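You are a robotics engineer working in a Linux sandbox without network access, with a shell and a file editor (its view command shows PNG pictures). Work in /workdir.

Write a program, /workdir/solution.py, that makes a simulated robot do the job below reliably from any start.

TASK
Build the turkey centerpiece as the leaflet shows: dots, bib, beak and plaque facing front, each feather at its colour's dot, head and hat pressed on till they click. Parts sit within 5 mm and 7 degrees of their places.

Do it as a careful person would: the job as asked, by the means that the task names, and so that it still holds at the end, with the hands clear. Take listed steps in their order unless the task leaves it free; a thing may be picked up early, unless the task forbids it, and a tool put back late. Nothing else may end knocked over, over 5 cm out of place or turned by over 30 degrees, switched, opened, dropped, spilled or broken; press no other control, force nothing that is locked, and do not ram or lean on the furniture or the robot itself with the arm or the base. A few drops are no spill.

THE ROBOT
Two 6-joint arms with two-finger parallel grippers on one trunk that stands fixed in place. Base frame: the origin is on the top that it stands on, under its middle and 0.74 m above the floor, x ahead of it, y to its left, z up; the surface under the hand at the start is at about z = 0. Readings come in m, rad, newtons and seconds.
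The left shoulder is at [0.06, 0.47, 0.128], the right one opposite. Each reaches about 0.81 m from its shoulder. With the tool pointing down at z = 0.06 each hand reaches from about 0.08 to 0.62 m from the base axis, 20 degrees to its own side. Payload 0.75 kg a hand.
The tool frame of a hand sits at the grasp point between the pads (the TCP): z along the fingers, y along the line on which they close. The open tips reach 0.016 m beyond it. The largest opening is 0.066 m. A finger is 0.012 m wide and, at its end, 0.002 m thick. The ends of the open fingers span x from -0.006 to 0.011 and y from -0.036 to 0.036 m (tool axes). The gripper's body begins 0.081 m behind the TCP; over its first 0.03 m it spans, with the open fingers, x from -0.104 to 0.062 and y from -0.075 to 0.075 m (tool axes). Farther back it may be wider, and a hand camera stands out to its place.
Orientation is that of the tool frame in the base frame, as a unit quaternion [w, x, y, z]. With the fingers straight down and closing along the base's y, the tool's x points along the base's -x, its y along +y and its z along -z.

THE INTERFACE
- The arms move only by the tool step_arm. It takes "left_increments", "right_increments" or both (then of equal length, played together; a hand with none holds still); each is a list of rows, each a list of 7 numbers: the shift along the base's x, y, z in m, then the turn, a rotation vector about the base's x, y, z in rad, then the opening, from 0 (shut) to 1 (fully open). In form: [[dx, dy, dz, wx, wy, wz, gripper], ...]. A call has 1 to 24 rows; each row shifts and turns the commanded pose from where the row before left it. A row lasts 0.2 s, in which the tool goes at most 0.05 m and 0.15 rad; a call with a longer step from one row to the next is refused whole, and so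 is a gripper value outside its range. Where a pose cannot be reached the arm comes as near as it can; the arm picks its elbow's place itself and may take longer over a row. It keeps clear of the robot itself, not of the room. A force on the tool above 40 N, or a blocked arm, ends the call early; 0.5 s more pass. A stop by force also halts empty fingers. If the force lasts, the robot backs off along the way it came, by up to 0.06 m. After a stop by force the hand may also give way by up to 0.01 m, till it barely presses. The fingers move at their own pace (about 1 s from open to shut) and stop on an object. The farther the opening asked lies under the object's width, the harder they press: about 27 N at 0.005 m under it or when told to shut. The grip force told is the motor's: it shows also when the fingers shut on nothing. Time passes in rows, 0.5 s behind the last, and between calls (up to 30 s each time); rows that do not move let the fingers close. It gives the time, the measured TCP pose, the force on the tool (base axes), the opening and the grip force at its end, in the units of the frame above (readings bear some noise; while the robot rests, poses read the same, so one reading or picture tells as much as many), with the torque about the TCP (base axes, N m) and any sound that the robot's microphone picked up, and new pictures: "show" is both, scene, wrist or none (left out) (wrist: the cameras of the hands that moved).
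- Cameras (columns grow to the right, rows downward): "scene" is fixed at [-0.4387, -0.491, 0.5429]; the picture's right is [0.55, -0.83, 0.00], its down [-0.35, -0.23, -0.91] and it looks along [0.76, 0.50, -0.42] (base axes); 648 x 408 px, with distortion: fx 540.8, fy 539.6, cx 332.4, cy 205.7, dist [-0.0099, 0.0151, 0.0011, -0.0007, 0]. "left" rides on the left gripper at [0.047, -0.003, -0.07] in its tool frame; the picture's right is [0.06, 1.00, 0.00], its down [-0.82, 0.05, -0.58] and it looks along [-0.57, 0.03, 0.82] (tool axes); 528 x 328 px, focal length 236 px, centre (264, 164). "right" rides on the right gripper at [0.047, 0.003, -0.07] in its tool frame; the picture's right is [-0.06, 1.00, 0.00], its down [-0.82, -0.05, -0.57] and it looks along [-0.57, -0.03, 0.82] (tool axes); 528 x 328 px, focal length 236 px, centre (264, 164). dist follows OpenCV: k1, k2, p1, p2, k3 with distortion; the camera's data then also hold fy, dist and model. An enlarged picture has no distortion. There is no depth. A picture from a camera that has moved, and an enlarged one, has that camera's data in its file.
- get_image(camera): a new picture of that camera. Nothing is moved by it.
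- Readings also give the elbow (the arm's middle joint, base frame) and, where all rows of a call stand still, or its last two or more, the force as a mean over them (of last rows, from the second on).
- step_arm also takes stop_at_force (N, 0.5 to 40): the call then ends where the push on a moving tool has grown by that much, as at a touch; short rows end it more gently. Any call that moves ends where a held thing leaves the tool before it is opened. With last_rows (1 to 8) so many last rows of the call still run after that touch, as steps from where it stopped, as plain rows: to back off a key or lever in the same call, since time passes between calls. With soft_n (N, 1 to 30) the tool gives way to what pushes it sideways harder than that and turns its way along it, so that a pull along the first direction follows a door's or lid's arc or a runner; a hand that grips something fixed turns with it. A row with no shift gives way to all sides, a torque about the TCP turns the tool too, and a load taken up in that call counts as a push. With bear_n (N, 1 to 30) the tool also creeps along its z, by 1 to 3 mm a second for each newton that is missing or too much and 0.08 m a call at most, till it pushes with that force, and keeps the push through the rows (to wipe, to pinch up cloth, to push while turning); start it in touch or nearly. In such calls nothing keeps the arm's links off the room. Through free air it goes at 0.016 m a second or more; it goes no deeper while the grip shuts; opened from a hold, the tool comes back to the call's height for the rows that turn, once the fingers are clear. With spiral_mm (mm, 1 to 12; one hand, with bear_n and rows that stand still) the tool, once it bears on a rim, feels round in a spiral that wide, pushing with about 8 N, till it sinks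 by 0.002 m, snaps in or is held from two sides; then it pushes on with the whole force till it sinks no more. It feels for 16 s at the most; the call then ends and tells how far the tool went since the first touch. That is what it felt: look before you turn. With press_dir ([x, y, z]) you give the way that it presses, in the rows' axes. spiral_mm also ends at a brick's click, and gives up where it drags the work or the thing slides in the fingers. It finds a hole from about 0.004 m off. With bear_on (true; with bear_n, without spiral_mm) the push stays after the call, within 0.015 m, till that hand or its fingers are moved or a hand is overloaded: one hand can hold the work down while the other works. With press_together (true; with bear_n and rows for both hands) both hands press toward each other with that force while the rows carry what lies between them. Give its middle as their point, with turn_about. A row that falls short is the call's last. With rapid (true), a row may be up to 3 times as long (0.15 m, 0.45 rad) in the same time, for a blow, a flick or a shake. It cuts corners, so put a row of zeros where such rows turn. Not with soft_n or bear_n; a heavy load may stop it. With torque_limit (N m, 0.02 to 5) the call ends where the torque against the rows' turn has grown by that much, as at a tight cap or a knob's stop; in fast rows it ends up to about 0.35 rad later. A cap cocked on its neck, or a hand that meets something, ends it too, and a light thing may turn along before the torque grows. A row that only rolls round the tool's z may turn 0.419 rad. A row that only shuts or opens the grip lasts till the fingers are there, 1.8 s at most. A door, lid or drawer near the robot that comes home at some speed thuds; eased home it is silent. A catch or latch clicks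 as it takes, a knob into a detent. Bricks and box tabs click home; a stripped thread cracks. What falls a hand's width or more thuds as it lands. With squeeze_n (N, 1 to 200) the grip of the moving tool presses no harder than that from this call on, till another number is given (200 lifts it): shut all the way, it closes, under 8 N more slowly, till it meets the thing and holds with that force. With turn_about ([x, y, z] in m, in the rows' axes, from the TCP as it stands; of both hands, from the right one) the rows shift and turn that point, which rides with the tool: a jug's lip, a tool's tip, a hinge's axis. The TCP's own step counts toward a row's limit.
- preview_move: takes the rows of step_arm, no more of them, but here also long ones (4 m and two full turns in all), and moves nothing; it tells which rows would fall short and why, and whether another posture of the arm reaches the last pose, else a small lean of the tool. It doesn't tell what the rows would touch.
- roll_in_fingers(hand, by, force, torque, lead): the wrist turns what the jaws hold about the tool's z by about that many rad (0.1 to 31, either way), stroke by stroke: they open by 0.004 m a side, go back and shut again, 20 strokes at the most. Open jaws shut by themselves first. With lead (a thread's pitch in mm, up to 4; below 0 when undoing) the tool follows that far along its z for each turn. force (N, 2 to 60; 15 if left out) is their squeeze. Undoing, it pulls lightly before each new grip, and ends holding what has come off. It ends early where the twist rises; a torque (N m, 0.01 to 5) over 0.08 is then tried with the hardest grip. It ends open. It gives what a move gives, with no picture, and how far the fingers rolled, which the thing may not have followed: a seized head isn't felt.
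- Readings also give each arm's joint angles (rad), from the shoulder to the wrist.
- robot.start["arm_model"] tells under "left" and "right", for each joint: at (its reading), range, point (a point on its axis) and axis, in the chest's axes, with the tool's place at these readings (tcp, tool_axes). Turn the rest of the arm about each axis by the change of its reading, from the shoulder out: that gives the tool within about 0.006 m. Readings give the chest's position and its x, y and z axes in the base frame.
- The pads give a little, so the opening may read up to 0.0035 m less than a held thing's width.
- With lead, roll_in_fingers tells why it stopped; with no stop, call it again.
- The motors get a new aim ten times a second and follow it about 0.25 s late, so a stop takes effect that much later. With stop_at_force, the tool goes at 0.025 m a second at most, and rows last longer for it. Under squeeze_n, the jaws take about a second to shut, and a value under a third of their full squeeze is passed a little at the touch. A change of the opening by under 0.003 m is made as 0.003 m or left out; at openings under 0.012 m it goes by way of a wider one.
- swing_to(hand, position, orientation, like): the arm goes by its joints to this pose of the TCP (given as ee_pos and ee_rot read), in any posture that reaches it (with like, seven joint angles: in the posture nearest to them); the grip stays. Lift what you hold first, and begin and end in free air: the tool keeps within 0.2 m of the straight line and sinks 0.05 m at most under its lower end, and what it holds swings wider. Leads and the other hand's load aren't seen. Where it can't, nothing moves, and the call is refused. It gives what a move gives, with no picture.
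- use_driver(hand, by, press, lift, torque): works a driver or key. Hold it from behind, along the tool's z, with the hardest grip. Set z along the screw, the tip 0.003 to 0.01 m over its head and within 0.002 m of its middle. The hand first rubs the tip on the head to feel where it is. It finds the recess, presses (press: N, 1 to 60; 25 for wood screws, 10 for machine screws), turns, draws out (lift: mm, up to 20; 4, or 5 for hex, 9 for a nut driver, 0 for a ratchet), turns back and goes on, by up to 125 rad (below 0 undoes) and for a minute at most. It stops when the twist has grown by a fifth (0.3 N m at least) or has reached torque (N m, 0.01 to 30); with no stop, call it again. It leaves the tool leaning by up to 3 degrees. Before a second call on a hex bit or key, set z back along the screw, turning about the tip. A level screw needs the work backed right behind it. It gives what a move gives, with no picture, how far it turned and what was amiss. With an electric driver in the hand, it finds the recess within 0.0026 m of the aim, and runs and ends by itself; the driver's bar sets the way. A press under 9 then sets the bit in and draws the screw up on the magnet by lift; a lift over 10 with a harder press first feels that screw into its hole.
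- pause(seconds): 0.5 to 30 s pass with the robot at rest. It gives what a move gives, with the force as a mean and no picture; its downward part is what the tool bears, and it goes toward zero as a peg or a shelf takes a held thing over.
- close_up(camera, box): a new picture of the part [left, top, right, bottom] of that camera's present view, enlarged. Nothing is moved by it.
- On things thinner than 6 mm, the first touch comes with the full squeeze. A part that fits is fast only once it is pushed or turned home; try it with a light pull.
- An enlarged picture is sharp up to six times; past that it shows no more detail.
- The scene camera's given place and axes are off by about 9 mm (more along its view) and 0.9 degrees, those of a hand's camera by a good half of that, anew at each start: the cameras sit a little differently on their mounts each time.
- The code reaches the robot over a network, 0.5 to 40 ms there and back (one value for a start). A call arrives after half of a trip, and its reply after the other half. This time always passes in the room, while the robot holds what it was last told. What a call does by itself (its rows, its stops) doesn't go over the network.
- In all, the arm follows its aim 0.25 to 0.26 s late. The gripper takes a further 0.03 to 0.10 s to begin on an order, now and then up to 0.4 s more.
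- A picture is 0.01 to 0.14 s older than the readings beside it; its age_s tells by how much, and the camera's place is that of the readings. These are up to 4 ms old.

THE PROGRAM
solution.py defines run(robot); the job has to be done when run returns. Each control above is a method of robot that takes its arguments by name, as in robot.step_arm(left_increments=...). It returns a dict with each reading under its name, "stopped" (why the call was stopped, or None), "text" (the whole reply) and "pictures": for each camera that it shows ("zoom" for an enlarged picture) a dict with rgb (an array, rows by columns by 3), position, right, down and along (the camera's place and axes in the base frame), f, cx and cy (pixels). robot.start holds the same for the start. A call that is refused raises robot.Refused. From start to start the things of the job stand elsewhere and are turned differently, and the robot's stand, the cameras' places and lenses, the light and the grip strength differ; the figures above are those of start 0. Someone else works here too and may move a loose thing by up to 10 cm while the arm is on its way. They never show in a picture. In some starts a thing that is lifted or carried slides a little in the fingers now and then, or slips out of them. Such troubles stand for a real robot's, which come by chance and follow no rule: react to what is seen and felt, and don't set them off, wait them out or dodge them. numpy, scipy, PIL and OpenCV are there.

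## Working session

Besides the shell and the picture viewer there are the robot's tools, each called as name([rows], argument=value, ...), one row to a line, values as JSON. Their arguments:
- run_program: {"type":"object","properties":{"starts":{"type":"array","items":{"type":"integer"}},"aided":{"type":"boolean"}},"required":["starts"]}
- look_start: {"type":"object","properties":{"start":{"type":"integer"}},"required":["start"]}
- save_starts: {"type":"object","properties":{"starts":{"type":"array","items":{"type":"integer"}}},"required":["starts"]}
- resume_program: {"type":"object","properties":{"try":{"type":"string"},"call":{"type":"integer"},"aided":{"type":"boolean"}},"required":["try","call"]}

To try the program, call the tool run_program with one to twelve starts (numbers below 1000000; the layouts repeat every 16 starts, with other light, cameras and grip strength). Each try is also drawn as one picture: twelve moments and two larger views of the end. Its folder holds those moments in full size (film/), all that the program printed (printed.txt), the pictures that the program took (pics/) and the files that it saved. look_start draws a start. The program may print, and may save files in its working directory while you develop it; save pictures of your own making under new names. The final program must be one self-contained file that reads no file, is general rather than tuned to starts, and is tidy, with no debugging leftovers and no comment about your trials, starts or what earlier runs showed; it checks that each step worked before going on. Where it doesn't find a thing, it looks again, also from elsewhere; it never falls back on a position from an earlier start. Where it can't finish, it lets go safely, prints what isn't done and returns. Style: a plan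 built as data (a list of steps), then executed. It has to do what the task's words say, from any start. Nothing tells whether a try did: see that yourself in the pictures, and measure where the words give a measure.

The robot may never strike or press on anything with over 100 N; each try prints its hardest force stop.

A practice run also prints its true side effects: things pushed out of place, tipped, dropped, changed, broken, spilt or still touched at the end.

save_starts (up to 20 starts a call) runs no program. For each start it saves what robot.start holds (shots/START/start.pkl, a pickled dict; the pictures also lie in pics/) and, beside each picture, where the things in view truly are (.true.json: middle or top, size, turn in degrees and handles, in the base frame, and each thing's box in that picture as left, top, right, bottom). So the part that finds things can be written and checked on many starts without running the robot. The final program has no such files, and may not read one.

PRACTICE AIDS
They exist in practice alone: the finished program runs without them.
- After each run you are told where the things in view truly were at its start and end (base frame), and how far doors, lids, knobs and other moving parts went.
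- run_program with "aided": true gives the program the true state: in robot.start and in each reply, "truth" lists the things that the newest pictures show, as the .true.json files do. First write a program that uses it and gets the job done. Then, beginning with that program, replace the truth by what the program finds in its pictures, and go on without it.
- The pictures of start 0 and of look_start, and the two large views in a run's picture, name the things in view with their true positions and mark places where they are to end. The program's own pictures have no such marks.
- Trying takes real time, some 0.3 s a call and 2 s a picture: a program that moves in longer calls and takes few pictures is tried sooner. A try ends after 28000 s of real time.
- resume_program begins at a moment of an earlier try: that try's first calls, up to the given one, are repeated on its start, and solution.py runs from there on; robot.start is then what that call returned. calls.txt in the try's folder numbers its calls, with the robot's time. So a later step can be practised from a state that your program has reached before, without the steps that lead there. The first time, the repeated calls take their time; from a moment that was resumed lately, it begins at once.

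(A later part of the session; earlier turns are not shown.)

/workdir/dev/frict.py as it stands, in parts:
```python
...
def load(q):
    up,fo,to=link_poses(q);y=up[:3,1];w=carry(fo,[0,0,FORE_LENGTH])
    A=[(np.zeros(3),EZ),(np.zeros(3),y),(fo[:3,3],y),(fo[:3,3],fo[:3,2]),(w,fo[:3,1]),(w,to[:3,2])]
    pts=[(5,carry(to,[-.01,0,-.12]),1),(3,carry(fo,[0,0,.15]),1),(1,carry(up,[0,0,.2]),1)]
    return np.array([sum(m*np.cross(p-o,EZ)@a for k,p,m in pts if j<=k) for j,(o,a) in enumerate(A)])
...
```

```bash
cd /workdir && cat src/74_aligning.py src/77_pressing.py src/78_plinth.py src/80_plan.py dev/hooks.py dev/full.py
```

```text
# ---------------------------------------------------------------- lining a held part up with its place

def watch_posts(room, arm, base, hover, tools):
    """Two postures from which the other arm sees the held part at hover and its base from different sides,
    the clearer view last. They leave room for the working arm at the given tool poses."""
    watcher, thing, spot = arm.partner, arm.held, hover[:3, 3]
    working = [arm.parts(arm.reach(tool)) + [(thing.shape, tool @ thing.local)] for tool in tools]
    hiders = arm.parts(arm.reach(hover @ inverse(thing.local))) + room.standing([thing, base])
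    marks = carry(hover, thing.shape.skin), carry(base.pose, base.shape.skin)
    marks = np.vstack([room.random.choice(points[cdist(points, [spot])[:, 0] < 70 * MM], 60) for points in marks])
    postures = room.viewpoints(watcher, spot, (0.22, 0.29), (22, 34, 46, 58))
    rated = []
    for joints in room.clear_postures(watcher, postures, itertools.chain(*working), 0.1):
        view = room.bare_view(watcher, joints)
        away = view.camera[:3, 3] - spot
        shown = in_sight(view, marks, hiders + view.arms[:1]).reshape(2, -1).mean(1).prod()
        slant = 1 - abs(unit(away)[2] - 0.55) - 0.4 * (unit(away) @ hover[:3, 0]) ** 4
        ease = 1 + 0.3 * min(leeway(joints), 0.3) - 0.1 * travel(watcher.joints, joints) + room.whim()
        rated.append((joints, unit(away), shown ** 1.4 * slant * ease / np.sqrt(np.linalg.norm(away))))
    if not rated:
        raise Setback(f"the {watcher.side} arm finds no place to watch from")
    postures, ways, merits = map(np.array, zip(*rated))
    pairs = np.outer(merits, merits) * (0.1 + np.sqrt(np.maximum(1 - (ways @ ways.T) ** 2, 0)))
    chosen = sorted(np.unravel_index(pairs.argmax(), pairs.shape), key=lambda index: merits[index])
    return postures[chosen]


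class Gauge:
    """Narrows down a part's pose, at first known to within cov, by pictures that show it along with its base."""

    def __init__(self, room, part, base, cov):
        self.room, self.part, self.base, self.cov = room, part, base, cov
        self.looks = self.glimpses = 0

    @property
    def seen(self):
        return self.looks > 0 or self.glimpses > 1

    @property
    def doubt(self):
        """The standard deviation of the part's place, in the level direction that is least well known."""
        return np.sqrt(np.linalg.eigvalsh(self.cov[:2, :2]).max()) if self.looks else np.inf

    def look(self, arm):
        """Takes one picture into account, and counts it if it shows both."""
        room, part, base = self.room, self.part, self.base
        near = carry(base.pose, base.shape.skin)
        near = near[cdist(near, [part.pose[:3, 3]])[:, 0] < part.shape.radius + 45 * MM]
        view = room.look(arm, np.r_[carry(part.pose, part.shape.points), near])
        doubt = shaky(view, base.pose, 1.5 * MM, 0.4 * DEG) + spread(1 * MM, 0.5 * DEG)
        anchor = room.sight(view, base, doubt)
        if anchor.support < 0.4:
            anchor = Fit(base.pose, 2 * doubt, doubt)
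        seen_base, to_part = anchor.pose @ inverse(base.pose), lever(part.pose[:3, 3] - base.pose[:3, 3])
        depth = np.r_[part.pose[:3, 3] - view.camera[:3, 3], 0, 0, 0] * 0.012
        noise = to_part @ anchor.cov @ to_part.T + np.outer(depth, depth) + spread(0.25 * MM, 0.3 * DEG)
        found = room.sight(view, part, 1.5 * (self.cov + noise) + spread(0.8 * MM, 0.6 * DEG), seen_base @ part.pose)
        if found.support < 0.7:
            wide = self.cov + spread(4 * MM, 5 * DEG)
            farther = room.sight(view, part, wide + noise, seen_base @ part.pose)
            if farther.support > max(found.support + 0.12, 0.65):
                found, self.cov = farther, wide
        if found.support > 0.45:
            gain = self.cov @ np.linalg.inv(self.cov + noise + found.noise)
            part.put(nudge(part.pose, gain @ offset(part.pose, inverse(seen_base) @ found.pose)), part.base)
            self.cov = self.cov - gain @ self.cov
            self.looks += anchor.support > 0 and found.support > 0.6
            self.glimpses += anchor.support > 0


# ---------------------------------------------------------------- pressing a part on till it clicks

def upright_hold(room, part, grips):
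    """The arm and the grip with which to press on a part from straight above."""
    options = [(arm, replace(grip, fault=30 * grip.fault), way_in(part.pose @ grip.pose))
               for arm in room.arms for grip in grips]
    option = best_of(room, part, options)
    if option is None:
        raise Setback(f"no hand can press on the {part.name}")
    return option[:2]


def turn_straight(room, seat, arm, grip, press):
    """Takes hold of a part that is on its peg, sets it straight, and if need be presses it home."""
    part, height = room.things[seat.part], seat.miss(room)[2]
    take(room, arm, part, grip)
    try:
        miss = seat.miss(room)
        arm.glide(part.pose @ nudge(np.eye(4), np.r_[0, 0, 0, -miss[3:]]) @ grip.pose, touching=True)
        part.clicked = part.clicked or press and bear_down(room, arm, shift(z=-height) @ arm.pose)
    finally:
        let_go(arm, room.things[seat.base])
    part.put(seat.nearest_goal(room) @ shift(z=0 if part.clicked else height), part.base)


def press_head(room, seat):
    """Turns the head by its cheeks till the beak is to the front, and presses it home by its peg."""
    head = room.things[seat.part]

    def straight(_):
        return np.linalg.norm(seat.miss(room)[3:]) < 4 * DEG

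    mount(room, seat)
    for rounds in range(5):
        if head.clicked and seat.holds(room) and (straight(room) or rounds > 2):
            return
        if abs(seat.miss(room)[5]) > 3 * DEG and (head.clicked or rounds < 2):
            option = best_of(room, head, [(arm, grip, way_in(head.pose @ grip.pose))
                                          for arm in room.arms for grip in GRIPS["head"]])
        else:
            option = None
        hold = option[:2] if option else upright_hold(room, head, pinches((0, 0, 39), 5, ALL_ROUND, 10, 2.3))
        turn_straight(room, seat, *hold, press=not option)
        examine(room, seat, enough=straight)
        head.clicked = head.clicked or not option and seat.miss(room)[2] < 1.5 * MM
    raise Setback("the head does not click home with its beak to the front")


def press_hat(room, seat):
    """Presses on the hat's crown with shut fingers."""
    hat, crown = room.things[seat.part], room.things[seat.part].shape.points[:, 2].max()
    mount(room, seat)
    if not (hat.clicked and seat.holds(room)):
        arm, grip = upright_hold(room, hat, pinches((0, 0, crown / MM), -16, ALL_ROUND, 10, -1))
        approach(room, arm, hat, grip.pose, 0)
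        arm.settle(shift(z=3 * MM) @ hat.pose @ grip.pose)
        hat.clicked = bear_down(room, arm, shift(z=-2 * MM) @ hat.pose @ grip.pose) or hat.clicked
        draw_back(arm)
        examine(room, seat)
        hat.clicked = hat.clicked or room.setbacks > 0 and seat.miss(room)[2] < 0.7 * MM
    if not (hat.clicked and seat.holds(room)):
        raise Setback("the hat does not click home")


# ---------------------------------------------------------------- turning the plinth to where it can be worked on

def rim_of(thing):
    """Points all round the sides of a block."""
    corners = oblong(*thing.shape.points[:, :2].max(0) / MM, z=20)
    return np.vstack([np.linspace(a, b, 40) for a, b in zip(corners, np.roll(corners, -1, 0))])


def workable(room, pose):
    """Whether every part that is still to come could be brought into its seat if the plinth stood at this pose."""
    plinth, kept = room.things["plinth"], {thing: (thing.base, thing.local) for thing in room.things.values()}
    plinth.put(pose)
    try:
        for seat in [seat for seat in SEATS if not room.things[seat.part].rides_on(plinth)]:
            part, goals = room.things[seat.part], seat.goals(room)
            start = part.pose if part.kind == "feather" else goals[0]
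            if not best_of(room, part, ways_to_carry(room, part, start, goals, seat.depth)):
                return False
            part.put(goals[0], room.things[seat.base])
        return True
    finally:
        for thing, (base, local) in kept.items():
            thing.base, thing.local = base, local


def work_places(room):
    """Free poses for the plinth, the handiest first: its back to the left arm, and near to both arms."""
    plinth, shoulder = room.things["plinth"], room.arms[0].shoulder[:2, 3]
    obstacles, rim = Obstacles(room.standing(room.load_of(plinth))), rim_of(plinth)
    places = itertools.product(np.arange(0.42, 0.58, 0.01), np.arange(-77, -46, 2), np.arange(-10, 11, 5))

    def awkwardness(place):
        distance, azimuth, angle = place
        return max(distance - 0.49, 0.3 * (0.49 - distance)) + (0.08 * abs(azimuth + 59) + 0.11 * abs(angle)) * DEG

    for distance, azimuth, angle in sorted(places, key=awkwardness):
        pose = shift(*(shoulder + distance * bearing(azimuth * DEG, 0)[:2])) @ turn(EZ, (azimuth + 90 + angle) * DEG)
        if obstacles.gap(carry(pose, rim)) > 12 * MM:
            yield pose


def slide_path(room, thing, goal):
    """Poses along a clear way over the table from the thing's place to the goal, or None."""
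    obstacles, start, rim = Obstacles(room.standing(room.load_of(thing))), level(thing.pose), rim_of(thing)
    ends = np.array([[*pose[:2, 3], heading(pose)] for pose in (start, goal)])
    ends[1, 2] = ends[0, 2] + offset(start, goal)[5]
    wanted = min(11 * MM, obstacles.gap(carry(start, rim)) - 1 * MM)
    for boldness in np.linspace(0.2 * min(room.setbacks, 1), 1, 600):
        stops = np.array([ends[0], *ends + room.random.normal(size=(2, 3)) * [0.06, 0.06, 0.3] * boldness, ends[1]])
        if boldness > 0.5 and room.random.random() < 0.5:
            stops[2:, 2] -= 2 * np.pi * np.sign(ends[1, 2] - ends[0, 2])
        path = [shift(x, y) @ turn(EZ, yaw) for a, b in zip(stops, stops[1:])
                for x, y, yaw in np.linspace(a, b, int(np.linalg.norm((b - a) * [1, 1, 0.13]) / (8 * MM)) + 2)[1:]]
        if all(obstacles.gap(carry(pose, rim)) > wanted for pose in room.random.permutation(path)):
            return path
    return None


def slide(room, thing, path):
    """Slides a thing along as much of the path as one hold allows."""
    obstacles = Obstacles(room.standing(room.load_of(thing)))

    def stretch(arm, grip):
        postures = []
        for tool in [stand_off(thing.pose @ grip.pose)] + [pose @ grip.pose for pose in path]:
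            joints = arm.joints_for(tool, 0.06)
            if joints is None or arm.margins(joints, obstacles, grip.gape)[0] < 6 * MM:
                break
            if postures and abs(joints - postures[-1]).max() > 1 or arm.joints_for(stand_off(tool), 0.03) is None:
                break
            postures.append(joints)
        return postures[1:]

    holds = [(arm, grip, stretch(arm, grip)) for arm in room.arms for grip in GRIPS[thing.kind]
             if best_of(room, thing, [(arm, grip, way_in(thing.pose @ grip.pose))])]
    if not any(postures for _, _, postures in holds):
        raise Setback(f"no hand can slide the {thing.name}")
    arm, grip, postures = max(holds, key=lambda hold: len(hold[2]) * (1 - hold[1].fault / 3 + room.whim() / 3))
    take(room, arm, thing, grip)
    try:
        arm.follow(np.array(postures), touching=True)
        end = path[len(postures) - 1]
        miss = offset(level(thing.pose), end)
        arm.glide(nudge(end, miss) @ grip.pose, touching=True)
    finally:
        let_go(arm)
        thing.put(level(thing.pose))


def is_near(pose, other, distance, angle):
    return other is not None and np.all(np.array(apart(pose, other)) < (distance, angle))


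def place_plinth(room):
    """Sees to it that the plinth stands where all of its seats are within reach, sliding it stretch by stretch."""
    plinth = room.things["plinth"]
    find_missing(room)
    if is_near(plinth.pose, room.work_place, 30 * MM, 12 * DEG):
        return
    for arm in room.arms:
        if arm.held:
            put_back(room, arm)
    if len(room.load_of(plinth)) > 1 and workable(room, plinth.pose):
        room.work_place = plinth.pose
        return
    places = (pose for pose in itertools.islice(work_places(room), 120) if workable(room, pose))
    ways = ((pose, slide_path(room, plinth, pose)) for pose in itertools.islice(places, 10))
    goal, path = next((way for way in ways if way[1]), (None, None))
    for _ in range(6):
        if path is None:
            break
        if is_near(plinth.pose, goal, 16 * MM, 7 * DEG) and workable(room, plinth.pose):
            room.work_place = plinth.pose
            return
        slide(room, plinth, path)
        confirm_plinth(room, go_and_see(room, plinth, plinth.pose, []))
        path = slide_path(room, plinth, goal)
    raise Setback("the plinth cannot be brought to a place where it can be worked on")


# ---------------------------------------------------------------- the plan, and carrying it out

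TRIES_PER_STEP = 6


@dataclass
class Step:
    job: str
    action: object
    seat: Seat = None

    def do(self, room):
        self.action(room, self.seat) if self.seat else self.action(room)


def inspect(room):
    """Does afresh the steps for any part that is known to be amiss, and looks the turkey over, part by part."""
    plinth = room.things["plinth"]
    find_missing(room)
    for step in PLAN:
        if step.seat and not step.seat.holds(room):
            step.do(room)
    arm = go_and_see(room, plinth, plinth.pose, [], (35, 45), frontal=True)
    confirm_plinth(room, arm)
    for seat in SEATS:
        examine(room, seat, arm)
    amiss = [seat.part for seat in SEATS if not seat.holds(room)]
    if amiss:
        raise Setback("out of place: " + ", ".join(amiss))


def clear_hands(room):
    """Puts down whatever is still held, and takes the hands away from the work."""
    for arm in room.arms:
        if arm.held:
            put_back(room, arm, elsewhere=room.setbacks > 1)
        room.park(arm)


PLAN = [
    Step("learn how the arms and cameras err", calibrate),
    Step("find the kit", find_missing),
    Step("turn the plinth to where both hands reach it", place_plinth),
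    Step("stand the fan in the plinth", mount, FAN),
    *[Step(f"put the {seat.part} in at its dot", mount, seat) for seat in FEATHERS],
    Step("stand the body in the plinth", mount, BODY),
    Step("set the head on", mount, HEAD),
    Step("press the head home", press_head, HEAD),
    Step("set the hat on", mount, HAT),
    Step("press the hat home", press_hat, HAT),
    Step("stand the plaque in the plinth", mount, PLAQUE),
    Step("look the turkey over", inspect),
    Step("take the hands away", clear_hands),
]


def free_hands(room):
    """After a setback: notes what has slipped away, and gets the hands out of the work, the empty ones first."""
    for arm in sorted(room.arms, key=lambda arm: arm.held is not None):
        if arm.held and not arm.grips:
            arm.held.forget()
            arm.held = None
        with suppress(Setback):
            if arm.margins(arm.joints, room.obstacles(arm), arm.opening)[0] < 8 * MM:
                lift(arm) if arm.held else draw_back(arm)
        with suppress(Setback):
            arm.take_command()
            if not arm.held and room.calibrated:
                room.park(arm)


def carry_out(room, step):
    """Does one step, afresh after each setback; tells whether it got done."""
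    for room.setbacks in range(TRIES_PER_STEP):
        try:
            step.do(room)
            return True
        except Setback as setback:
            print(f"Setback at '{step.job}': {setback}.")
            free_hands(room)
    return False


def run(robot):
    room = Room(robot)
    undone = list(itertools.dropwhile(lambda step: carry_out(room, step), PLAN[:-1]))
    if not carry_out(room, PLAN[-1]):
        undone.append(PLAN[-1])
    print("Not done: " + "; ".join(step.job for step in undone) if undone else "The turkey is built.")


# ======== dev hooks
import pickle, time
np.set_printoptions(precision=2, suppress=True, linewidth=220)
DEV = dict(views=[], calls=0, truth={}, log=[], t0=time.time())
NAMES = {'turkey plinth':'plinth','tail fan':'fan','turkey body':'body','turkey head':'head','pilgrim hat':'hat','thanks plaque':'plaque','feather holder':'holder','turkey leaflet':'leaflet'}
LOG = open('dev.txt', 'w')
def say(*a):
    print('[%d]' % DEV['calls'], *a, file=LOG, flush=True)
def note_truth(r):
    for t in r.get('truth', []) or []:
        DEV['truth'][NAMES.get(t['name'], t['name'])] = t
class Spy:
    def __init__(s, robot):
        s.r = robot; s.start = DEV["start"] = robot.start; s.Refused = robot.Refused; note_truth(robot.start)
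    def __getattr__(s, n):
        f = getattr(s.r, n)
        def call(**a):
            r = f(**a); DEV['calls'] += 1; DEV['last'] = r; note_truth(r)
            if 'left_ft_force' in r: DEV['felt'] = r
            DEV['log'].append((n, a, {k: v for k, v in r.items() if k not in ('pictures', 'text')}))
            return r
        return call
def true_pose(name):
    t = DEV['truth'][name]
    P = shift(*t['centre'][:2], t['foot_top_z'][0]) @ turn(EZ, t['yaw'] * DEG)
    return P @ shift(y=5 * MM) if name == 'head' else P
_look = Room.look
def look(self, arm, *a, **k):
    v = _look(self, arm, *a, **k)
    v.rec = dict(call=DEV['calls'], side=arm.side, camera=v.camera, gains=arm.gains, f=v.focal, cx=v.picture['cx'], cy=v.picture['cy'], joints=arm.joints,
                 things={n: t.pose for n, t in self.things.items() if t.known}, arms=[(b.opening, [p for _, p in b.parts()]) for b in self.arms], fits=[],
                 truth=DEV['last'].get('truth'), why=DEV.get('why'))
    DEV['views'].append(v.rec)
    return v
Room.look = look
_sight = Room.sight
def sight(self, view, thing, cov, pose=None):
    f = _sight(self, view, thing, cov, pose); p = thing.pose if pose is None else pose
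    view.rec['fits'].append((thing.name, p, cov, f.pose, f.cov, f.support, f.noise)); e = offset(p, f.pose)
    if not DEV.get('quiet'): say('   sight', thing.name, view.rec['side'], 'sup %.2f' % f.support, e[:3] / MM, e[3:] / DEG)
    return f
Room.sight = sight
_follow=Arm.follow
def follow(arm,path,touching=False,push=0.):
    q0,sag=arm.joints,arm.sag;h=_follow(arm,path,touching,push)
    DEV.setdefault('moves',[]).append(dict(call=DEV['calls'],side=arm.side,q0=q0,path=path,q=arm.joints,sag=sag,touching=touching,held=arm.held and arm.held.kind));return h
Arm.follow=follow
def dump():
    pickle.dump(DEV.get('moves'),open('moves.pkl','wb'))
    pickle.dump(DEV['views'], open('views.pkl', 'wb')); pickle.dump((DEV['log'], DEV['truth']), open('log.pkl', 'wb'))
    say('cpu %.0f s, wall %.0f s' % (time.process_time(), time.time() - DEV['t0']))
run2=run
def run(robot):
    try: run2(Spy(robot))
    except Setback as e: say('SETBACK', e); print('SETBACK', e)
    finally: dump()
# dev: logging around the real program
DEV['quiet']=1
def t2(n):
    t=DEV['truth'].get(n)
    return '%s %s y%s t%s'%(n.split()[0],[round(1000*x) for x in t['centre']],t['yaw'],t['tilt']) if t else ''
def mm(e): return np.r_[e[:3]/MM,e[3:]/DEG].round(1)
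def logged(owner,name,after=None,before=None):
    f=owner[name] if isinstance(owner,dict) else getattr(owner,name)
    def g(*a,**k):
        if before: say(*before(*a,**k))
        try: r=f(*a,**k)
        except Setback as e:
            if not getattr(e,'said',0): say('!! SETBACK in',name,':',e);e.said=1
            raise
        if after: say(*after(r,*a,**k))
        return r
    owner.__setitem__(name,g) if isinstance(owner,dict) else setattr(owner,name,g)
G_=globals()
logged(G_,'carry_out',before=lambda room,step:('== %s'%step.job,'t %.0f cpu %.0f'%(DEV.get('felt',{}).get('t',0),time.process_time())))
logged(G_,'identify',lambda r,room,t,g:(' identify',t.name,g[:2,3],r,'sup %.2f'%(DEV['views'][-1]['fits'][-1][5] if DEV['views'][-1]['fits'] else -1)))
logged(G_,'take',lambda r,room,arm,t,g:(' took',t.name,arm.side,'lean %.0f op %.1f'%(np.degrees(np.arccos(-g.pose[2,2])),arm.opening/MM)))
logged(G_,'recheck',lambda r,room,arm,t,d:('   recheck sup %.2f'%DEV['views'][-1]['fits'][-1][5],mm(offset(*DEV['views'][-1]['fits'][-1][1:4:2]))))
logged(G_,'set_down',lambda r,room,arm,p:(' set down',p[:2,3]))
logged(G_,'slide',before=lambda room,t,path:(' slide',len(path),mm(offset(t.pose,path[-1]))[[0,1,5]],'to',path[-1][:2,3]))
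logged(G_,'track_plinth',lambda r,room,arm,*a:('   plinth sup %.2f'%DEV['views'][-1]['fits'][-1][5],mm(offset(*DEV['views'][-1]['fits'][-1][1:4:2]))[[0,1,5]]))
logged(G_,'examine',lambda r,room,seat,*a,**k:(' examine',seat.part,mm(seat.miss(room)),t2(seat.part)))
logged(G_,'bear_down',lambda r,room,arm,tool:(' bear',r,arm.side,mm(offset(tool,arm.pose))[:3]))
logged(Step,'do');logged(G_,'free_hands');logged(G_,'put_back',before=lambda room,arm,**k:(' put back',arm.held.name))
for c in(Seating,PegSeating): logged(c,'insert',lambda r,s:(' insert',s.part.kind,'IN' if r else 'OUT',mm(s.seat.miss(s.room)),t2(s.part.name)))
logged(PegSeating,'base_follows',lambda r,s:('   follows',r,t2(s.base.name)))
logged(PegSeating,'line_up',lambda r,s,*a:('   lined',r,(s.miss/MM).round(1),t2(s.part.name),t2(s.base.name)))
_glook=Gauge.look
def glook(g,arm):
    p=g.part.pose;n=g.looks;_glook(g,arm);R=p[:3,:3];e=offset(p,g.part.pose);F=DEV['views'][-1]['fits']
    say('   cmp',arm.side[0],'sup',*['%.2f'%f[5] for f in F],mm(np.r_[e[:3]@R,e[3:]@R]),'' if g.looks>n else 'UNCOUNTED')
Gauge.look=glook
_dump=dump
def dump():
    try:
        P={'plinth':true_pose('plinth')};T=Room(type('R',(),dict(start=DEV['start']))).things;out=[];bad=0
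        for s in SEATS:
            P[s.part]=G=P[s.base]@s.pose;t=DEV['truth'][s.part];d=(np.array(t['centre'])-carry(G,T[s.part].shape.centre))@G[:3,:3]/MM
            lean=abs(COLOURS.index(s.part.split()[0])-3)*20 if 'feather' in s.part else 0
            y=0 if s.part=='hat' else (t['yaw']-heading(G)/DEG+180/s.turns)%(360/s.turns)-180/s.turns
            ok=np.linalg.norm(d)<5 and abs(y)<7 and abs(t['tilt']-lean)<7;bad+=not ok
            out.append('%s%s %.1f/%.0f/%d'%('' if ok else '**',s.part[:3],np.linalg.norm(d),y,t['tilt']-lean))
        say('VERDICT','BAD' if bad else 'OK',*out);print('BAD' if bad else 'OK',*out)
    except KeyError as e: say('no truth',e)
    _dump()
```

```bash
cd /workdir && cat src/40_vision.py src/42_paints.py src/62_calibration.py
```

```text
# ---------------------------------------------------------------- fitting shapes to pictures

class View:
    """One picture, with its camera's pose, the gains that make its colours neutral, and the arms as they stood."""

    def __init__(self, picture, camera, gains=1.0, arms=()):
        self.picture, self.camera, self.gains, self.arms = picture, camera, gains, list(arms)
        self.focal = picture["f"]
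        self.centre = np.array([picture["cx"], picture["cy"]]) - 0.5
        self.size = np.array(picture["rgb"].shape[1::-1])
        self.blurred = {}

    @cached_property
    def rgb(self):
        return self.picture["rgb"].astype(np.float32) * np.float32(self.gains) / 255

    def project(self, points):
        local = (points - self.camera[:3, 3]) @ self.camera[:3, :3]
        depth = np.maximum(local[..., 2:], 0.002)
        return local[..., :2] / depth * self.focal + self.centre, local[..., 2]

    def rays(self, pixels):
        local = np.c_[(pixels - self.centre) / self.focal, np.ones(len(pixels))]
        return unit(local) @ self.camera[:3, :3].T

    def table_points(self, pixels, height):
        rays = self.rays(pixels)
        return self.camera[:3, 3] + rays * (height - self.camera[2, 3]) / np.minimum(rays[:, 2:], -0.001)

    def shows(self, pixels, margin=2):
        return np.all((pixels >= margin) & (pixels <= self.size - 1 - margin), axis=-1)

    def colours(self, pixels, blur=0.6):
        """Colours at an array of pixel places (rows x columns x 2)."""
        blur = round(blur, 1)
        if blur not in self.blurred:
            self.blurred[blur] = cv2.GaussianBlur(self.rgb, (0, 0), blur)
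        return cv2.remap(self.blurred[blur], pixels.astype(np.float32), None, cv2.INTER_LINEAR,
                         borderMode=cv2.BORDER_REPLICATE)


def pixel_grid(view, step):
    return np.stack(np.meshgrid(*(np.arange(step / 2, size, step) for size in view.size)), -1)


def tone(rgb):
    """Brightness and two colour coordinates that shading leaves nearly unchanged."""
    red, green, blue = np.moveaxis(rgb, -1, 0)
    total = red + green + blue + 0.05
    return np.stack([np.log(total / 3), (red - green) / total, (green - blue) / total], -1)


def likeness(tones, paint):
    """How much each tone looks like the paint, from 0 to 1."""
    mean, weights = PAINTS[paint]
    miss = (tones - mean) @ weights
    return 1 / (1 + ((miss * miss).sum(-1) / 12) ** 2)


def trace(view, pixels, things):
    """Depth and solid that each pixel sees among things, a list of (shape, pose)."""
    rays = view.rays(pixels)
    depth, seen = np.full(len(rays), np.inf), np.full(len(rays), None)
    for shape, pose in things:
        eye, local = carry(inverse(pose), view.camera[:3, 3]), rays @ pose[:3, :3]
        for solid in shape.solids:
            here = solid.hit(eye, local)
            nearer = here < depth
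            depth[nearer], seen[nearer] = here[nearer], solid
    return depth, seen


def in_sight(view, points, things):
    """Which of the points the picture shows, with none of the things in front of them."""
    pixels, depth = view.project(points)
    distance = np.linalg.norm(points - view.camera[:3, 3], axis=1)
    return view.shows(pixels) & (depth > 0.01) & (trace(view, pixels, things)[0] > distance - 3 * MM)


def front_shown(view, shape, pose, others):
    """Above zero where the marks of the shape's front show as they should, below zero where they are missing."""
    patches, normals, paints = map(np.array, zip(*shape.tells))
    patches, middles = carry(pose, patches), carry(pose, patches.mean(1))
    facing = (unit(view.camera[:3, 3] - middles) * (normals @ pose[:3, :3].T)).sum(1) > 0.25
    shown = facing & in_sight(view, middles, [(shape, pose), *others])
    tones = tone(view.colours(view.project(patches)[0]))
    return np.mean(shown * [likeness(patch, paint).max() - 0.4 for patch, paint in zip(tones, paints)])


def edge_segments(view, shape, pose):
    """Stretches of edge that face the camera: (end, other end, solid, inner paint, outer paint, hole).
    Walking along one in the picture, its inner side lies to the right."""
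    eye = carry(inverse(pose), view.camera[:3, 3])
    found = []
    for solid in shape.solids:
        if solid.outlined:
            pixels, depth = view.project(carry(pose, solid.points))
            loop = cv2.convexHull(pixels.astype(np.float32), returnPoints=False).ravel()
            found += [(solid.points[a], solid.points[b], solid, solid.paint, None, False)
                      for a, b in zip(loop, np.roll(loop, -1)) if min(depth[a], depth[b]) > 0.01]
    for mark in shape.marks:
        if unit(eye - mark.points.mean(0)) @ mark.facing > 0.2:
            found += [(b, a, None, mark.inner, mark.outer, mark.hole)
                      for a, b in zip(mark.points, np.roll(mark.points, -1, 0))]
    for a, b, one, other, paint in shape.creases:
        towards = unit(eye - a)
        if min(towards @ one, towards @ other) > 0.15:
            found.append((a, b, None, paint, paint, False))
    return found


@dataclass
class Edges:
    """Visible edge points of a shape, with the paints expected on both sides of each."""
    points: np.ndarray
    pixels: np.ndarray
    normals: np.ndarray
    inner: np.ndarray
    outer: np.ndarray
    hole: np.ndarray
    share: float


def visible_edges(view, shape, pose, others, count=400):
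    segments = edge_segments(view, shape, pose)
    if not segments:
        return None
    start, end, solid, inner, outer, hole = (np.array(column) for column in zip(*segments))
    start, end = carry(pose, start), carry(pose, end)
    first, last = view.project(start)[0], view.project(end)[0]
    reach = np.cumsum(np.minimum(np.linalg.norm(last - first, axis=1), 1000))
    along = np.arange(0.5, reach[-1], np.clip(reach[-1] / count, 1.5, 6))
    which = np.searchsorted(reach, along)
    part = (reach[which] - along) / np.diff(reach, prepend=0)[which]
    points = end[which] + part[:, None] * (start - end)[which]
    pixels, depth = view.project(points)
    keep = view.shows(pixels) & (depth > 0.01)
    which, points, pixels = which[keep], points[keep], pixels[keep]
    normals = unit(last - first)[which] @ np.array([[0, -1], [1, 0]])
    things = [(shape, pose), *others]
    distance = np.linalg.norm(points - view.camera[:3, 3], axis=1)
    depth_in, seen_in = trace(view, pixels - 0.7 * normals, things)
    depth_out, seen_out = trace(view, pixels + 2.0 * normals, things)
    drawn = np.equal(solid[which], None)
    slack = 2 * MM + 10 * distance / view.focal
    keep = np.where(drawn, np.minimum(depth_in, depth_out) > distance - slack,
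                    (seen_in == solid[which]) & (depth_out > distance - 0.5 * MM))
    behind = np.array(["any" if seen is None else seen.paint for seen in seen_out], object)
    outer = np.where(drawn, outer[which], behind)
    if keep.sum() < 8:
        return None
    return Edges(points[keep], pixels[keep], normals[keep], inner[which][keep], outer[keep], hole[which][keep],
                 keep.sum() / len(along))


def edge_evidence(view, edges, across):
    """How much each place across each edge point (offsets in pixels) looks like that edge, 0 to 1."""
    step = across[1] - across[0]
    side = max(1, int(round(2.0 / step)))
    wide = np.r_[across[0] - step * np.arange(side, 0, -1), across, across[-1] + step * np.arange(1, side + 1)]
    places = edges.pixels[:, None] + wide[:, None] * edges.normals[:, None]
    tangent = edges.normals[:, None, ::-1] * [1, -1]
    rgb = sum(view.colours(places + k * tangent, max(0.6, 0.5 * step)) for k in (-1.2, 0, 1.2)) / 3
    change = np.gradient(np.log(rgb + 0.08), axis=1)[:, side:-side] / min(step, 1.0)
    strength = np.linalg.norm(change, axis=2)
    tones = tone(rgb)
    before, after = tones[:, :-2 * side], tones[:, 2 * side:]
    fits = np.zeros_like(strength)
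    for inner, outer in set(zip(edges.inner, edges.outer)):
        rows = (edges.inner == inner) & (edges.outer == outer)
        if outer == inner:
            beyond = 0.6 * likeness(after[rows], inner)
        elif outer == "either":
            beyond = 0.8
        elif outer == "any":
            beyond = 1 - 0.8 * likeness(after[rows], inner)
        else:
            beyond = 0.15 + 0.85 * likeness(after[rows], outer)
        fits[rows] = likeness(before[rows], inner) * beyond
    fits[edges.hole] *= np.where(change[edges.hole].sum(2) > 0, 1.4, 0.1)
    peak = cv2.dilate(strength, np.ones((1, 2 * side + 1), np.uint8))
    crest = (strength / (peak + 1e-6)) ** 4
    return fits * crest * peak ** 2 / (peak ** 2 + 0.035 ** 2) * view.shows(places[:, side:-side], 1)


def edge_motion(view, edges, pose):
    """How far each edge point moves across its edge, in pixels, per unit of a step of the pose."""
    axes = view.camera[:3, :3]
    local = (edges.points - view.camera[:3, 3]) @ axes
    outward = np.c_[edges.normals, -(edges.normals * local[:, :2]).sum(1) / local[:, 2]]
    slide = view.focal / local[:, 2:] * outward @ axes.T
    return np.c_[slide, np.cross(edges.points - pose[:3, 3], slide)]


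def best_guess(motion, evidence, across, cov, random):
    """Random search for the step that lays most edge points on evidence."""
    rows = np.arange(len(motion))[:: max(1, len(motion) // 200)]
    motion, evidence, step = motion[rows], evidence[rows].astype(np.float32), across[1] - across[0]
    root = np.linalg.cholesky(cov)
    seeds, width = np.zeros((1, 6)), 1.0
    for count, soft in ((4000, 2.0), (2000, 1.4), (1500, 1.0), (1000, 0.7)):
        trials = np.r_[seeds, seeds[random.integers(len(seeds), size=count)] + width * random.normal(size=(count, 6))]
        smooth = cv2.GaussianBlur(evidence, (0, 1), soft) * soft
        smooth[:, [0, -1]] = 0
        index = np.clip(np.rint((trials @ root.T @ motion.T - across[0]) / step), 0, len(across) - 1).astype(int)
        score = smooth[np.arange(len(rows)), index].mean(1) * (1 - 0.006 * (trials ** 2).sum(1))
        seeds, width = trials[np.argsort(-score)[:25]], width * 0.4
    return root @ seeds[0]


@dataclass
class Fit:
    """cov takes in what was known before; noise is the covariance of what the picture alone tells.
    support is the share of the visible edge that the picture bears out."""
    pose: np.ndarray
    cov: np.ndarray
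    noise: np.ndarray
    support: float = 0.0


def fit(view, shape, pose, cov, others=(), rounds=4):
    """The pose near the expected one at which the shape's edges lie on those in the picture."""
    expected, prior, reach = pose, np.linalg.inv(cov), None
    for stage in range(rounds):
        edges = visible_edges(view, shape, pose, others)
        if edges is None:
            return Fit(expected, cov, 100 * cov)
        motion = edge_motion(view, edges, pose)
        scale = view.focal / np.linalg.norm(edges.points - view.camera[:3, 3], axis=1).mean()
        noise = np.hypot(0.6, 0.15 * MM * scale)
        if reach is None:
            reach = min(3 * np.sqrt(((motion @ cov) * motion).sum(1)).mean(), 90)
        reach = max(reach, 4 * noise, 4)
        across = np.linspace(-reach, reach, 61 if reach > 15 else 41)
        evidence = edge_evidence(view, edges, across)
        step = np.zeros(6)
        if stage == 0 and reach > 5 * noise:
            step = best_guess(motion, evidence, across, cov, np.random.default_rng(0))
        drift = offset(expected, pose)
        for width in np.maximum(np.array([0.2, 0.14, 0.1, 0.07, 0.05, 0.05]) * reach, 1.5 * noise):
            near = evidence * np.exp(-0.5 * ((across - (motion @ step)[:, None]) / width) ** 2)
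            target = (near ** 2 * across).sum(1) / ((near ** 2).sum(1) + 1e-9)
            weight = near.max(1) * min(1.0, 80 / len(motion)) / max(noise, 0.5 * width) ** 2
            told = (motion.T * weight) @ motion
            step = np.linalg.solve(prior + told, (motion.T * weight) @ target - prior @ drift)
        pose, reach = nudge(pose, step), 0.35 * reach
    support = float(np.minimum(near.max(1) / 0.4, 1).mean())
    told *= min(1.0, 2 * edges.share ** 1.5 * support ** 3)
    return Fit(pose, np.linalg.inv(prior + told), np.linalg.inv(prior / 100 + told), support)


def face_front(view, shape, pose, others, count):
    """The pose in that of so many turns which the picture bears out best, and whether it leaves no doubt."""
    angles = np.arange(count) * 2 * np.pi / count
    poses = [pose @ turn(EZ, angle) for angle in angles]
    if shape.tells:
        merits = np.array([front_shown(view, shape, turned, others) for turned in poses])
    else:
        holes = Shape(shape.solids, [mark for mark in shape.marks if mark.hole])
        merits = np.array([fit(view, holes, turned, spread(0.4 * MM, 0.2 * DEG), others).support for turned in poses])
    best = merits.argmax()
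    rival = merits[np.cos(angles - angles[best]) < 0.5].max(initial=0 if count > 2 else -1)
    return poses[best], merits[best] > rival + 0.08


def paint_model(rgb):
    """A paint's usual tone, and weights for a miss from it: shade, gloss and tinted light change it most."""
    mean = tone(np.array(rgb) / 255)
    colour = mean * [0, 1, 1]
    depth = np.linalg.norm(colour)
    ways = np.array([[0.32, 0, 0], 0.17 * colour, np.array([0, 1, 1]) * (0.005 + 0.04 * depth)])
    return mean, np.linalg.cholesky(np.linalg.inv(ways.T @ ways + np.eye(3) * (0.005 + 0.04 * depth) ** 2))


PAINTS = {name: paint_model(rgb) for name, rgb in {
    "table": (108, 122, 131), "walnut": (86, 66, 51), "beech": (120, 93, 58), "pine": (129, 110, 78),
    "brown": (86, 59, 43), "face": (107, 74, 51), "wing": (53, 42, 36), "foot": (78, 53, 29),
    "peg": (114, 93, 60), "beak": (150, 121, 45), "gold": (91, 74, 35),
    "cream": (126, 123, 109), "white": (141, 141, 138), "paper": (138, 138, 134), "black": (46, 45, 43),
    "finger": (35, 35, 34), "ink": (85, 57, 49),
    "purple": (76, 56, 88), "red": (108, 44, 37), "orange": (122, 75, 38),
    "yellow": (130, 113, 33), "green": (59, 91, 49), "teal": (45, 90, 88), "pink": (125, 83, 89)}.items()}


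# ---------------------------------------------------------------- learning how the readings err

def sighting(view, found, place, angle):
    """A fitted pose in its camera's frame, and the weights for a miss from it."""
    axes = np.kron(np.eye(2), view.camera[:3, :3].T)
    cov = axes @ found.cov @ axes.T + spread(place, angle)
    return inverse(view.camera) @ found.pose, np.linalg.cholesky(np.linalg.inv(cov)).T


def shaky(view, pose, place, angle):
    """Covariance of a thing's pose as seen by a camera whose own pose is only known so well."""
    arm = lever(pose[:3, 3] - view.camera[:3, 3])
    return arm @ spread(place, angle) @ arm.T


def adjust(room, sightings):
    """Sets both arms' flaws and the plinth's pose so as to explain the sightings best.
    A sighting is (arm, posture, pose seen, weights): of the plinth, or without a posture of the fingers."""
    plinth = room.things["plinth"]
    guess = plinth.pose if plinth.known else np.eye(4)

    def misses(values):
        for arm, flaws in zip(room.arms, values[:-3].reshape(2, -1)):
            arm.set_flaws(flaws * FLAW_SIZES)
        pose = shift(*(guess[:2, 3] + values[-3:-1] * 0.01)) @ turn(EZ, heading(guess) + values[-1] * 0.03)
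        if plinth.known:
            plinth.put(pose)
        rows = [values[:-3], values[-3:] * 0.01]
        for arm, joints, seen, weights in sightings:
            expected = inverse(arm.mount) if joints is None else inverse(arm.tool_at(joints) @ arm.mount) @ pose
            rows.append(weights @ offset(seen, expected))
        return np.concatenate(rows)

    first = np.r_[np.concatenate([arm.flaws / FLAW_SIZES for arm in room.arms]), 0, 0, 0]
    return misses(least_squares(misses, first, loss="soft_l1", f_scale=2.5, ftol=1e-3, diff_step=None).x)


def sight_fingers(room, arm):
    """Sightings of the arm's own fingertips, half shut and wide open."""
    sightings = []
    for opening in (WIDE_OPEN, 26 * MM):
        arm.open_to(opening)
        shape = hand_shape(round(arm.opening, 4))
        view = room.look(arm, carry(arm.pose, shape.solids[0].points[:4] * [[[1, 1, 1]], [[1, -1, 1]]]).reshape(-1, 3), 45)
        found = fit(view, shape, arm.pose, shaky(view, arm.pose, 5 * MM, 0.5 * DEG), rounds=5)
        if found.support > 0.7:
            sightings.append((arm, None, *sighting(view, found, 0.4 * MM, 0.3 * DEG)))
    arm.open_to(WIDE_OPEN)
    return sightings


def varied(postures, first, count):
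    """So many of the postures, as unlike as can be, in an order that makes the way short."""
    postures, chosen = np.array(postures), [first]
    for _ in range(count):
        chosen.append(postures[cdist(postures, chosen).min(1).argmax()])
    for k in range(1, count):
        chosen[k:] = sorted(chosen[k:], key=lambda joints: travel(chosen[k - 1], joints))
    return chosen[1:]


def sight_plinth(room, arm, sightings):
    """Adds sightings of the plinth from many postures of one arm, learning from each."""
    plinth, missed = room.things["plinth"], 0
    postures = room.viewpoints(arm, plinth.middle, (0.4, 0.47), (48, 62, 76))
    postures = room.clear_postures(arm, postures, arm.partner.parts())
    for count, joints in enumerate(varied(list(postures), arm.joints, 8)):
        room.go(arm, joints)
        rough = count - missed < 3
        view = room.look(arm, carry(plinth.pose, plinth.shape.points), 40 if rough else 12)
        found = room.sight(view, plinth, shaky(view, plinth.pose, 6 * MM, (3 if rough else 1.2) * DEG))
        if found.support > 0.7:
            sightings.append((arm, arm.joints, *sighting(view, found, 0.5 * MM, 0.1 * DEG)))
            adjust(room, sightings)
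        else:
            missed += 1
        if missed > 2:
            plinth.forget()
            raise Setback("the plinth is no longer where it was seen")
```

```bash
cd /workdir && awk '/== stand the body/,/== set the head/' runs/026_start30/dev.txt | cut -c1-170; cat dev/tt.py dev/path.py dev/trace.py
```

```text
[428] == stand the body in the plinth t 958 cpu 41
[434]    recheck sup 0.75 [-0.2 -2.5 -0.  -0.   0.3  0.2]
[436]    recheck sup 0.73 [ 0.1 -0.1 -0.4  0.3 -0.1  0.2]
[442]  took body left lean 10 op 17.7
[449]    cmp r sup 0.95 0.66 0.66 [ 0.3  0.5  0.5 -0.5  0.1 -0.3] 
[453]    cmp r sup 0.95 0.87 [ 0.9 -1.5  1.4 -0.   0.  -0.2] 
[454]    cmp l sup 0.93 0.74 [ 0.   0.   0.   0.3 -0.   0.2] 
[459]  insert body OUT [-15.6  -6.1  18.1  -1.7   0.7  -0.5] body [300, 34, 83] y32.0 t5
[462]    plinth sup 0.96 [-0.1  0.5 -0. ]
[464]    cmp r sup 0.94 0.89 [ 9.2  2.8 -1.   1.3 -5.5  1.3] 
[469]    cmp r sup 0.96 0.68 0.66 [-1.4  0.2  1.5  0.   0.1  0.1] 
[470]    cmp l sup 0.96 0.72 [-0.   0.2  0.   0.4  0.   0.3] 
[475]  insert body OUT [-23.1  -6.7  22.9  -1.9   1.2  -0.8] body [294, 29, 88] y32.0 t4
[478]    plinth sup 0.91 [-0.6 -0.2  0. ]
[480]    cmp r sup 0.95 0.67 0.67 [ 5.2  2.  -0.2  1.2 -4.2  1.3] 
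[485]    cmp r sup 0.95 0.90 [ 0.3 -0.7  0.2 -0.6 -0.4  0.2] 
[486]    cmp l sup 0.94 0.74 [ 0.1  0.  -0.   0.4 -0.   0.2] 
[491]  insert body OUT [-14.3  -8.9  29.1  -2.5   1.    0.2] body [300, 31, 94] y32.0 t2
[494]    plinth sup 0.96 [ 0.7 -0.   0.1]
[494] !! SETBACK in do : the body does not go into its place
[503]    cmp r sup 0.96 0.71 [ 1.5  0.9 -0.4  0.3 -0.8  0.8] 
[506]    cmp r sup 0.82 0.87 [-0.  -0.5  0.5 -0.3  0.  -0. ] 
[507]    cmp l sup 0.92 0.70 [-0.  -0.1  0.1  0.3  0.  -0. ] 
[513]  insert body IN [-1.2 -0.5  2.1 -0.2  0.3 -0.1] body [309, 43, 67] y31.0 t0
[517]    plinth sup 0.93 [ 0.  -0.3 -0.1]
[518]    cmp r sup 0.92 0.89 [ 1.8 -0.6  0.3 -0.3 -0.2 -0.3] 
[518]  examine body [ 1.8 -0.6  0.3 -0.3 -0.2 -0.3] body [309, 43, 66] y31.0 t0
[518] == set the head on t 1160 cpu 45
# tt.py RUN a b names : truth of things through calls a..b
import pickle,sys
log=pickle.load(open('runs/%s/log.pkl'%sys.argv[1],'rb'))[0];names=sys.argv[4].split(',');last=None
for i,(n,a,r) in enumerate(log,1):
    if int(sys.argv[2])<=i<=int(sys.argv[3]):
        s=' | '.join('%s %s y%s t%s'%(k,[round(1000*x) for x in t['centre']],t['yaw'],t['tilt']) for k in names for t in r.get('truth') or [] if k in t['name'])
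        if s!=last or r.get('heard') or r.get('stopped'): print(i,n[:5],*[k[0] for k in a if 'incr' in k],s,r.get('heard') or '',r.get('stopped') or '')
        last=s
# path.py RUN a b name : per call, tool goal vs. reached (plinth axes) and truth
exec(open('/workdir/dev/core.py').read())
run='runs/'+sys.argv[1];a,b=map(int,sys.argv[2:4]);name=sys.argv[4]
M=pickle.load(open(run+'/moves.pkl','rb'));log=pickle.load(open(run+'/log.pkl','rb'))[0];V=pickle.load(open(run+'/views.pkl','rb'))
v=[v for v in V if v['call']<=a][-1];R=v['things']['plinth'][:3,:3];first=None
for m in M:
    if a<=m['call']<=b and m['held']:
        g,q=link_poses(m['path'][-1])[2],link_poses(m['q'])[2];first=g if first is None else first
        f=lambda p,o:np.r_[offset(o,p)[:3]@R/MM,offset(o,p)[3:]@R/DEG].round(1)
        r=log[m['call']-1][2];T={NAMES.get(t['name'],t['name']):t for t in r.get('truth') or []}
        s=''
        if name in T and 'plinth' in T: s='%s tilt %s | plinth %s'%(((np.array(T[name]['centre'])-T['plinth']['centre'])@R/MM).round(),T[name]['tilt'],(np.array(T['plinth']['centre'][:2])/MM))
        print(m['call'],'goal',f(g,first),'miss',f(q,g),'F',(np.array(r[m['side']+'_ft_force'])@R).round(),s)
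import pickle,sys,numpy as np
np.set_printoptions(precision=1,suppress=True)
run,side,name,a0,a1=sys.argv[1:6]
L,_=pickle.load(open(f'runs/{run}/log.pkl','rb'))
for i in range(int(a0),int(a1)+1):
    n,a,r=L[i-1]
    t=[t for t in r.get('truth',[]) or [] if name in t['name']]
    if 't' in r: print(i,n[:4],[k[0] for k in a if 'incr' in k],np.array(r[side+'_ee_pos'])*1000,r['t'],'op',r[side+'_opening'],t and (t[0]['centre'],t[0]['foot_top_z'],t[0]['tilt']))
```

```bash
cd /workdir && python3 dev/path.py 026_start30 443 514 body | cut -c1-220; python3 - <<'E'
import pickle,numpy as np
np.set_printoptions(precision=2,suppress=True,linewidth=200)
M=pickle.load(open('runs/026_start30/moves.pkl','rb'))
for m in M:
    if 443<=m['call']<=461 and m['held']: print(m['call'],m['path'][-1],m['q'],len(m['path']))
E
```

```text
443 goal [0. 0. 0. 0. 0. 0.] miss [-0.1  1.8 -0.5  0.2 -0.1 -0.2] F [-2.  6. -3.] [162. -33.  59.] tilt 0 | plinth [308.  45.]
445 goal [-158.    31.2   24.2   10.7   -4.9  -23.9] miss [-2.2 -1.1 -1.   0.  -0.  -0. ] F [ 0. -1. -2.] [ 6.  1. 84.] tilt 12 | plinth [308.  45.]
446 goal [-157.9   31.2   16.2   10.7   -4.9  -23.9] miss [-1.5 -1.1  0.8 -0.3  0.1 -0. ] F [ 0. -8.  0.] [ 6.  1. 77.] tilt 11 | plinth [308.  45.]
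455 goal [-162.9   28.    10.2   11.    -5.   -23.6] miss [ 0.6 -0.2 -0.4  0.3 -0.1  0.2] F [-0. -3. -1.] [ 4.  0. 70.] tilt 12 | plinth [308.  45.]
456 goal [-166.8   24.     6.1   11.    -5.   -23.6] miss [ 2.2 -1.  -0.6  0.1 -0.1  0.2] F [ 0. -6.  0.] [ 1. -5. 66.] tilt 12 | plinth [308.  45.]
457 goal [-173.8   17.1   -2.4   11.    -5.   -23.6] miss [1.3 1.7 2.4 0.  0.1 0.3] F [ 1. 11. -4.] [-6. -9. 61.] tilt 13 | plinth [308.  45.]
458 goal [-162.8   32.5   -5.7   -0.4    0.2  -24.2] miss [-12.   -0.4  12.6  -1.3   0.5  -0.3] F [-3.  4.  6.] [-11.  -4.  67.] tilt 5 | plinth [308.  45.]
459 goal [-162.7   32.5  -10.2   -0.4    0.2  -24.2] miss [-12.9  -2.   16.8  -1.7   0.7  -0.5] F [-3. -6. 14.] [-12.  -5.  67.] tilt 5 | plinth [308.  45.]
460 goal [-175.6   30.6   15.5   -2.2    0.5  -24.7] miss [-0.6  0.8  0.2  0.   0.1  0. ] F [ 0. -0. -2.] [-12.  -5.  76.] tilt 5 | plinth [308.  45.]
461 goal [-159.    32.    14.2   11.    -5.   -23.6] miss [-1.4  1.6  3.4 -0.1  0.2 -0.2] F [-0. 10. -4.] [ 9.  7. 79.] tilt 17 | plinth [308.  45.]
471 goal [-162.2   28.2   10.5    8.1    0.2  -25.1] miss [-2.2 -1.3 -0.6 -0.  -0.   0.1] F [  0. -11.   2.] [ 1. -2. 70.] tilt 12 | plinth [308.  45.]
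472 goal [-166.1   24.2    6.5    8.1    0.2  -25.1] miss [ 1.   1.6 -0.1 -0.1 -0.1  0.1] F [-1. 10. -4.] [ 0. -4. 67.] tilt 12 | plinth [308.  45.]
473 goal [-173.    17.3   -2.1    8.1    0.2  -25.1] miss [ 1.3  1.1  0.9  0.3  0.1 -0. ] F [ 0. 12. -4.] [ -6. -10.  59.] tilt 13 | plinth [308.  45.]
474 goal [-162.1   32.7   -5.3   -3.3    5.3  -26. ] miss [-18.7  -1.6  17.4  -1.7   0.7  -0.9] F [-5.  3. 12.] [-18.  -5.  72.] tilt 4 | plinth [308.  45.]
475 goal [-162.1   32.7   -9.8   -3.3    5.3  -26. ] miss [-19.5  -2.4  21.6  -1.9   1.2  -0.8] F [-7.  6. 15.] [-20.  -7.  72.] tilt 4 | plinth [308.  45.]
476 goal [-181.6   30.3   15.9   -5.4    6.1  -26.8] miss [-0.4  0.7 -1.6  0.1 -0.  -0.1] F [-1.  6. -3.] [-20.  -6.  74.] tilt 3 | plinth [308.  45.]
477 goal [-158.3   32.2   14.5    8.1    0.2  -25.1] miss [ 0.6  0.7  0.9  0.3  0.1 -0. ] F [-1. 10. -5.] [10.  6. 76.] tilt 16 | plinth [308.  45.]
487 goal [-161.4   28.6   11.     6.1    4.8  -26.4] miss [-1.8  0.5 -0.5  0.  -0.1  0. ] F [-1.  6. -2.] [ 1.  0. 71.] tilt 12 | plinth [308.  45.]
488 goal [-165.3   24.6    7.     6.1    4.7  -26.4] miss [ 1.9  0.3  2.  -0.1  0.  -0.1] F [-0.  9. -3.] [ 1. -4. 69.] tilt 12 | plinth [308.  45.]
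489 goal [-172.2   17.7   -1.5    6.1    4.7  -26.4] miss [ 3.8  1.2  3.7 -0.5  0.1  0.2] F [1. 5. 2.] [ -3. -10.  62.] tilt 13 | plinth [308.  45.]
490 goal [-161.4   33.    -4.8   -5.4    9.8  -27.6] miss [-11.4  -3.1  23.   -2.4   0.7   0.1] F [-3.  7. 18.] [-14.  -7.  78.] tilt 2 | plinth [308.  45.]
491 goal [-161.4   33.    -9.3   -5.4    9.8  -27.6] miss [-11.3  -3.6  27.7  -2.4   0.9   0.2] F [-3.  6. 21.] [-14.  -8.  78.] tilt 2 | plinth [308.  45.]
492 goal [-172.7   29.4   16.2   -8.    10.1  -27.5] miss [-2.8 -0.8  3.7 -0.3  0.3 -0. ] F [-1. -2.  5.] [-16.  -9.  79.] tilt 2 | plinth [308.  45.]
493 goal [-157.5   32.6   15.1    6.1    4.8  -26.4] miss [-0.5 -0.2  1.4 -0.3  0.1 -0.1] F [-0. 12. -4.] [ 7.  4. 76.] tilt 13 | plinth [308.  45.]
499 goal [-156.9   32.3   23.     6.1    4.8  -26.3] miss [-1.4  0.9  0.4  0.3  0.1 -0.2] F [-1.  4. -2.] [ 7.  5. 83.] tilt 13 | plinth [308.  45.]
500 goal [-156.9   32.3   15.1    6.1    4.8  -26.3] miss [-0.5 -0.4 -0.5 -0.1 -0.1 -0.2] F [ 1. -5.  0.] [ 8.  3. 74.] tilt 13 | plinth [308.  45.]
508 goal [-161.    28.5   10.9    5.7    5.5  -27. ] miss [ 0.7  0.4 -0.6  0.1  0.1  0.1] F [ 0.  3. -2.] [ 4.  0. 70.] tilt 12 | plinth [308.  45.]
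509 goal [-164.9   24.4    6.8    5.7    5.5  -27. ] miss [ 1.6 -0.7 -0.3 -0.  -0.1  0.2] F [ 2. -7. -0.] [ 1. -5. 66.] tilt 12 | plinth [308.  45.]
510 goal [-171.8   17.6   -1.7    5.7    5.5  -27. ] miss [1.7 1.1 0.5 0.3 0.1 0.2] F [ 1. -8.  3.] [-6. -9. 59.] tilt 12 | plinth [308.  45.]
511 goal [-161.1   32.9   -5.    -5.9   10.5  -28.3] miss [ 0.8  0.3  0.9 -0.   0.   0.1] F [ 1. -7.  2.] [-1. -3. 55.] tilt 0 | plinth [308.  45.]
512 goal [-161.1   32.9   -9.5   -5.9   10.5  -28.2] miss [ 0.4  1.5  1.4 -0.1 -0.1 -0.2] F [-1.  6. -3.] [-1. -2. 51.] tilt 1 | plinth [308.  45.]
513 goal [-160.5   34.2  -12.5   -5.9   10.5  -28.2] miss [ 0.1  0.   4.1 -0.2  0.3 -0.1] F [-1.  0.  1.] [-0. -2. 51.] tilt 0 | plinth [308.  45.]
443 [-0.68  0.92  0.64 -0.17  1.56  1.17] [-0.68  0.92  0.65 -0.17  1.56  1.17] 4
445 [-1.02  0.82  0.73 -0.04  1.74  1.23] [-1.02  0.83  0.72 -0.04  1.74  1.23] 31
446 [-1.02  0.82  0.76 -0.04  1.72  1.23] [-1.02  0.82  0.75 -0.05  1.71  1.23] 1
455 [-1.03  0.84  0.74 -0.04  1.71  1.22] [-1.03  0.85  0.73 -0.04  1.72  1.22] 2
456 [-1.03  0.86  0.72 -0.04  1.71  1.21] [-1.03  0.87  0.71 -0.04  1.72  1.21] 1
457 [-1.05  0.9   0.69 -0.05  1.71  1.2 ] [-1.04  0.89  0.7  -0.05  1.71  1.2 ] 6
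458 [-0.97  0.69  1.06 -0.18  1.39  1.33] [-0.99  0.67  1.05 -0.19  1.4   1.31] 13
459 [-0.97  0.69  1.07 -0.18  1.38  1.33] [-0.99  0.67  1.05 -0.19  1.39  1.32] 9
460 [-0.99  0.66  1.03 -0.19  1.41  1.31] [-0.99  0.66  1.04 -0.19  1.41  1.31] 3
461 [-1.02  0.82  0.76 -0.04  1.71  1.23] [-1.02  0.81  0.77 -0.05  1.71  1.23] 5
```

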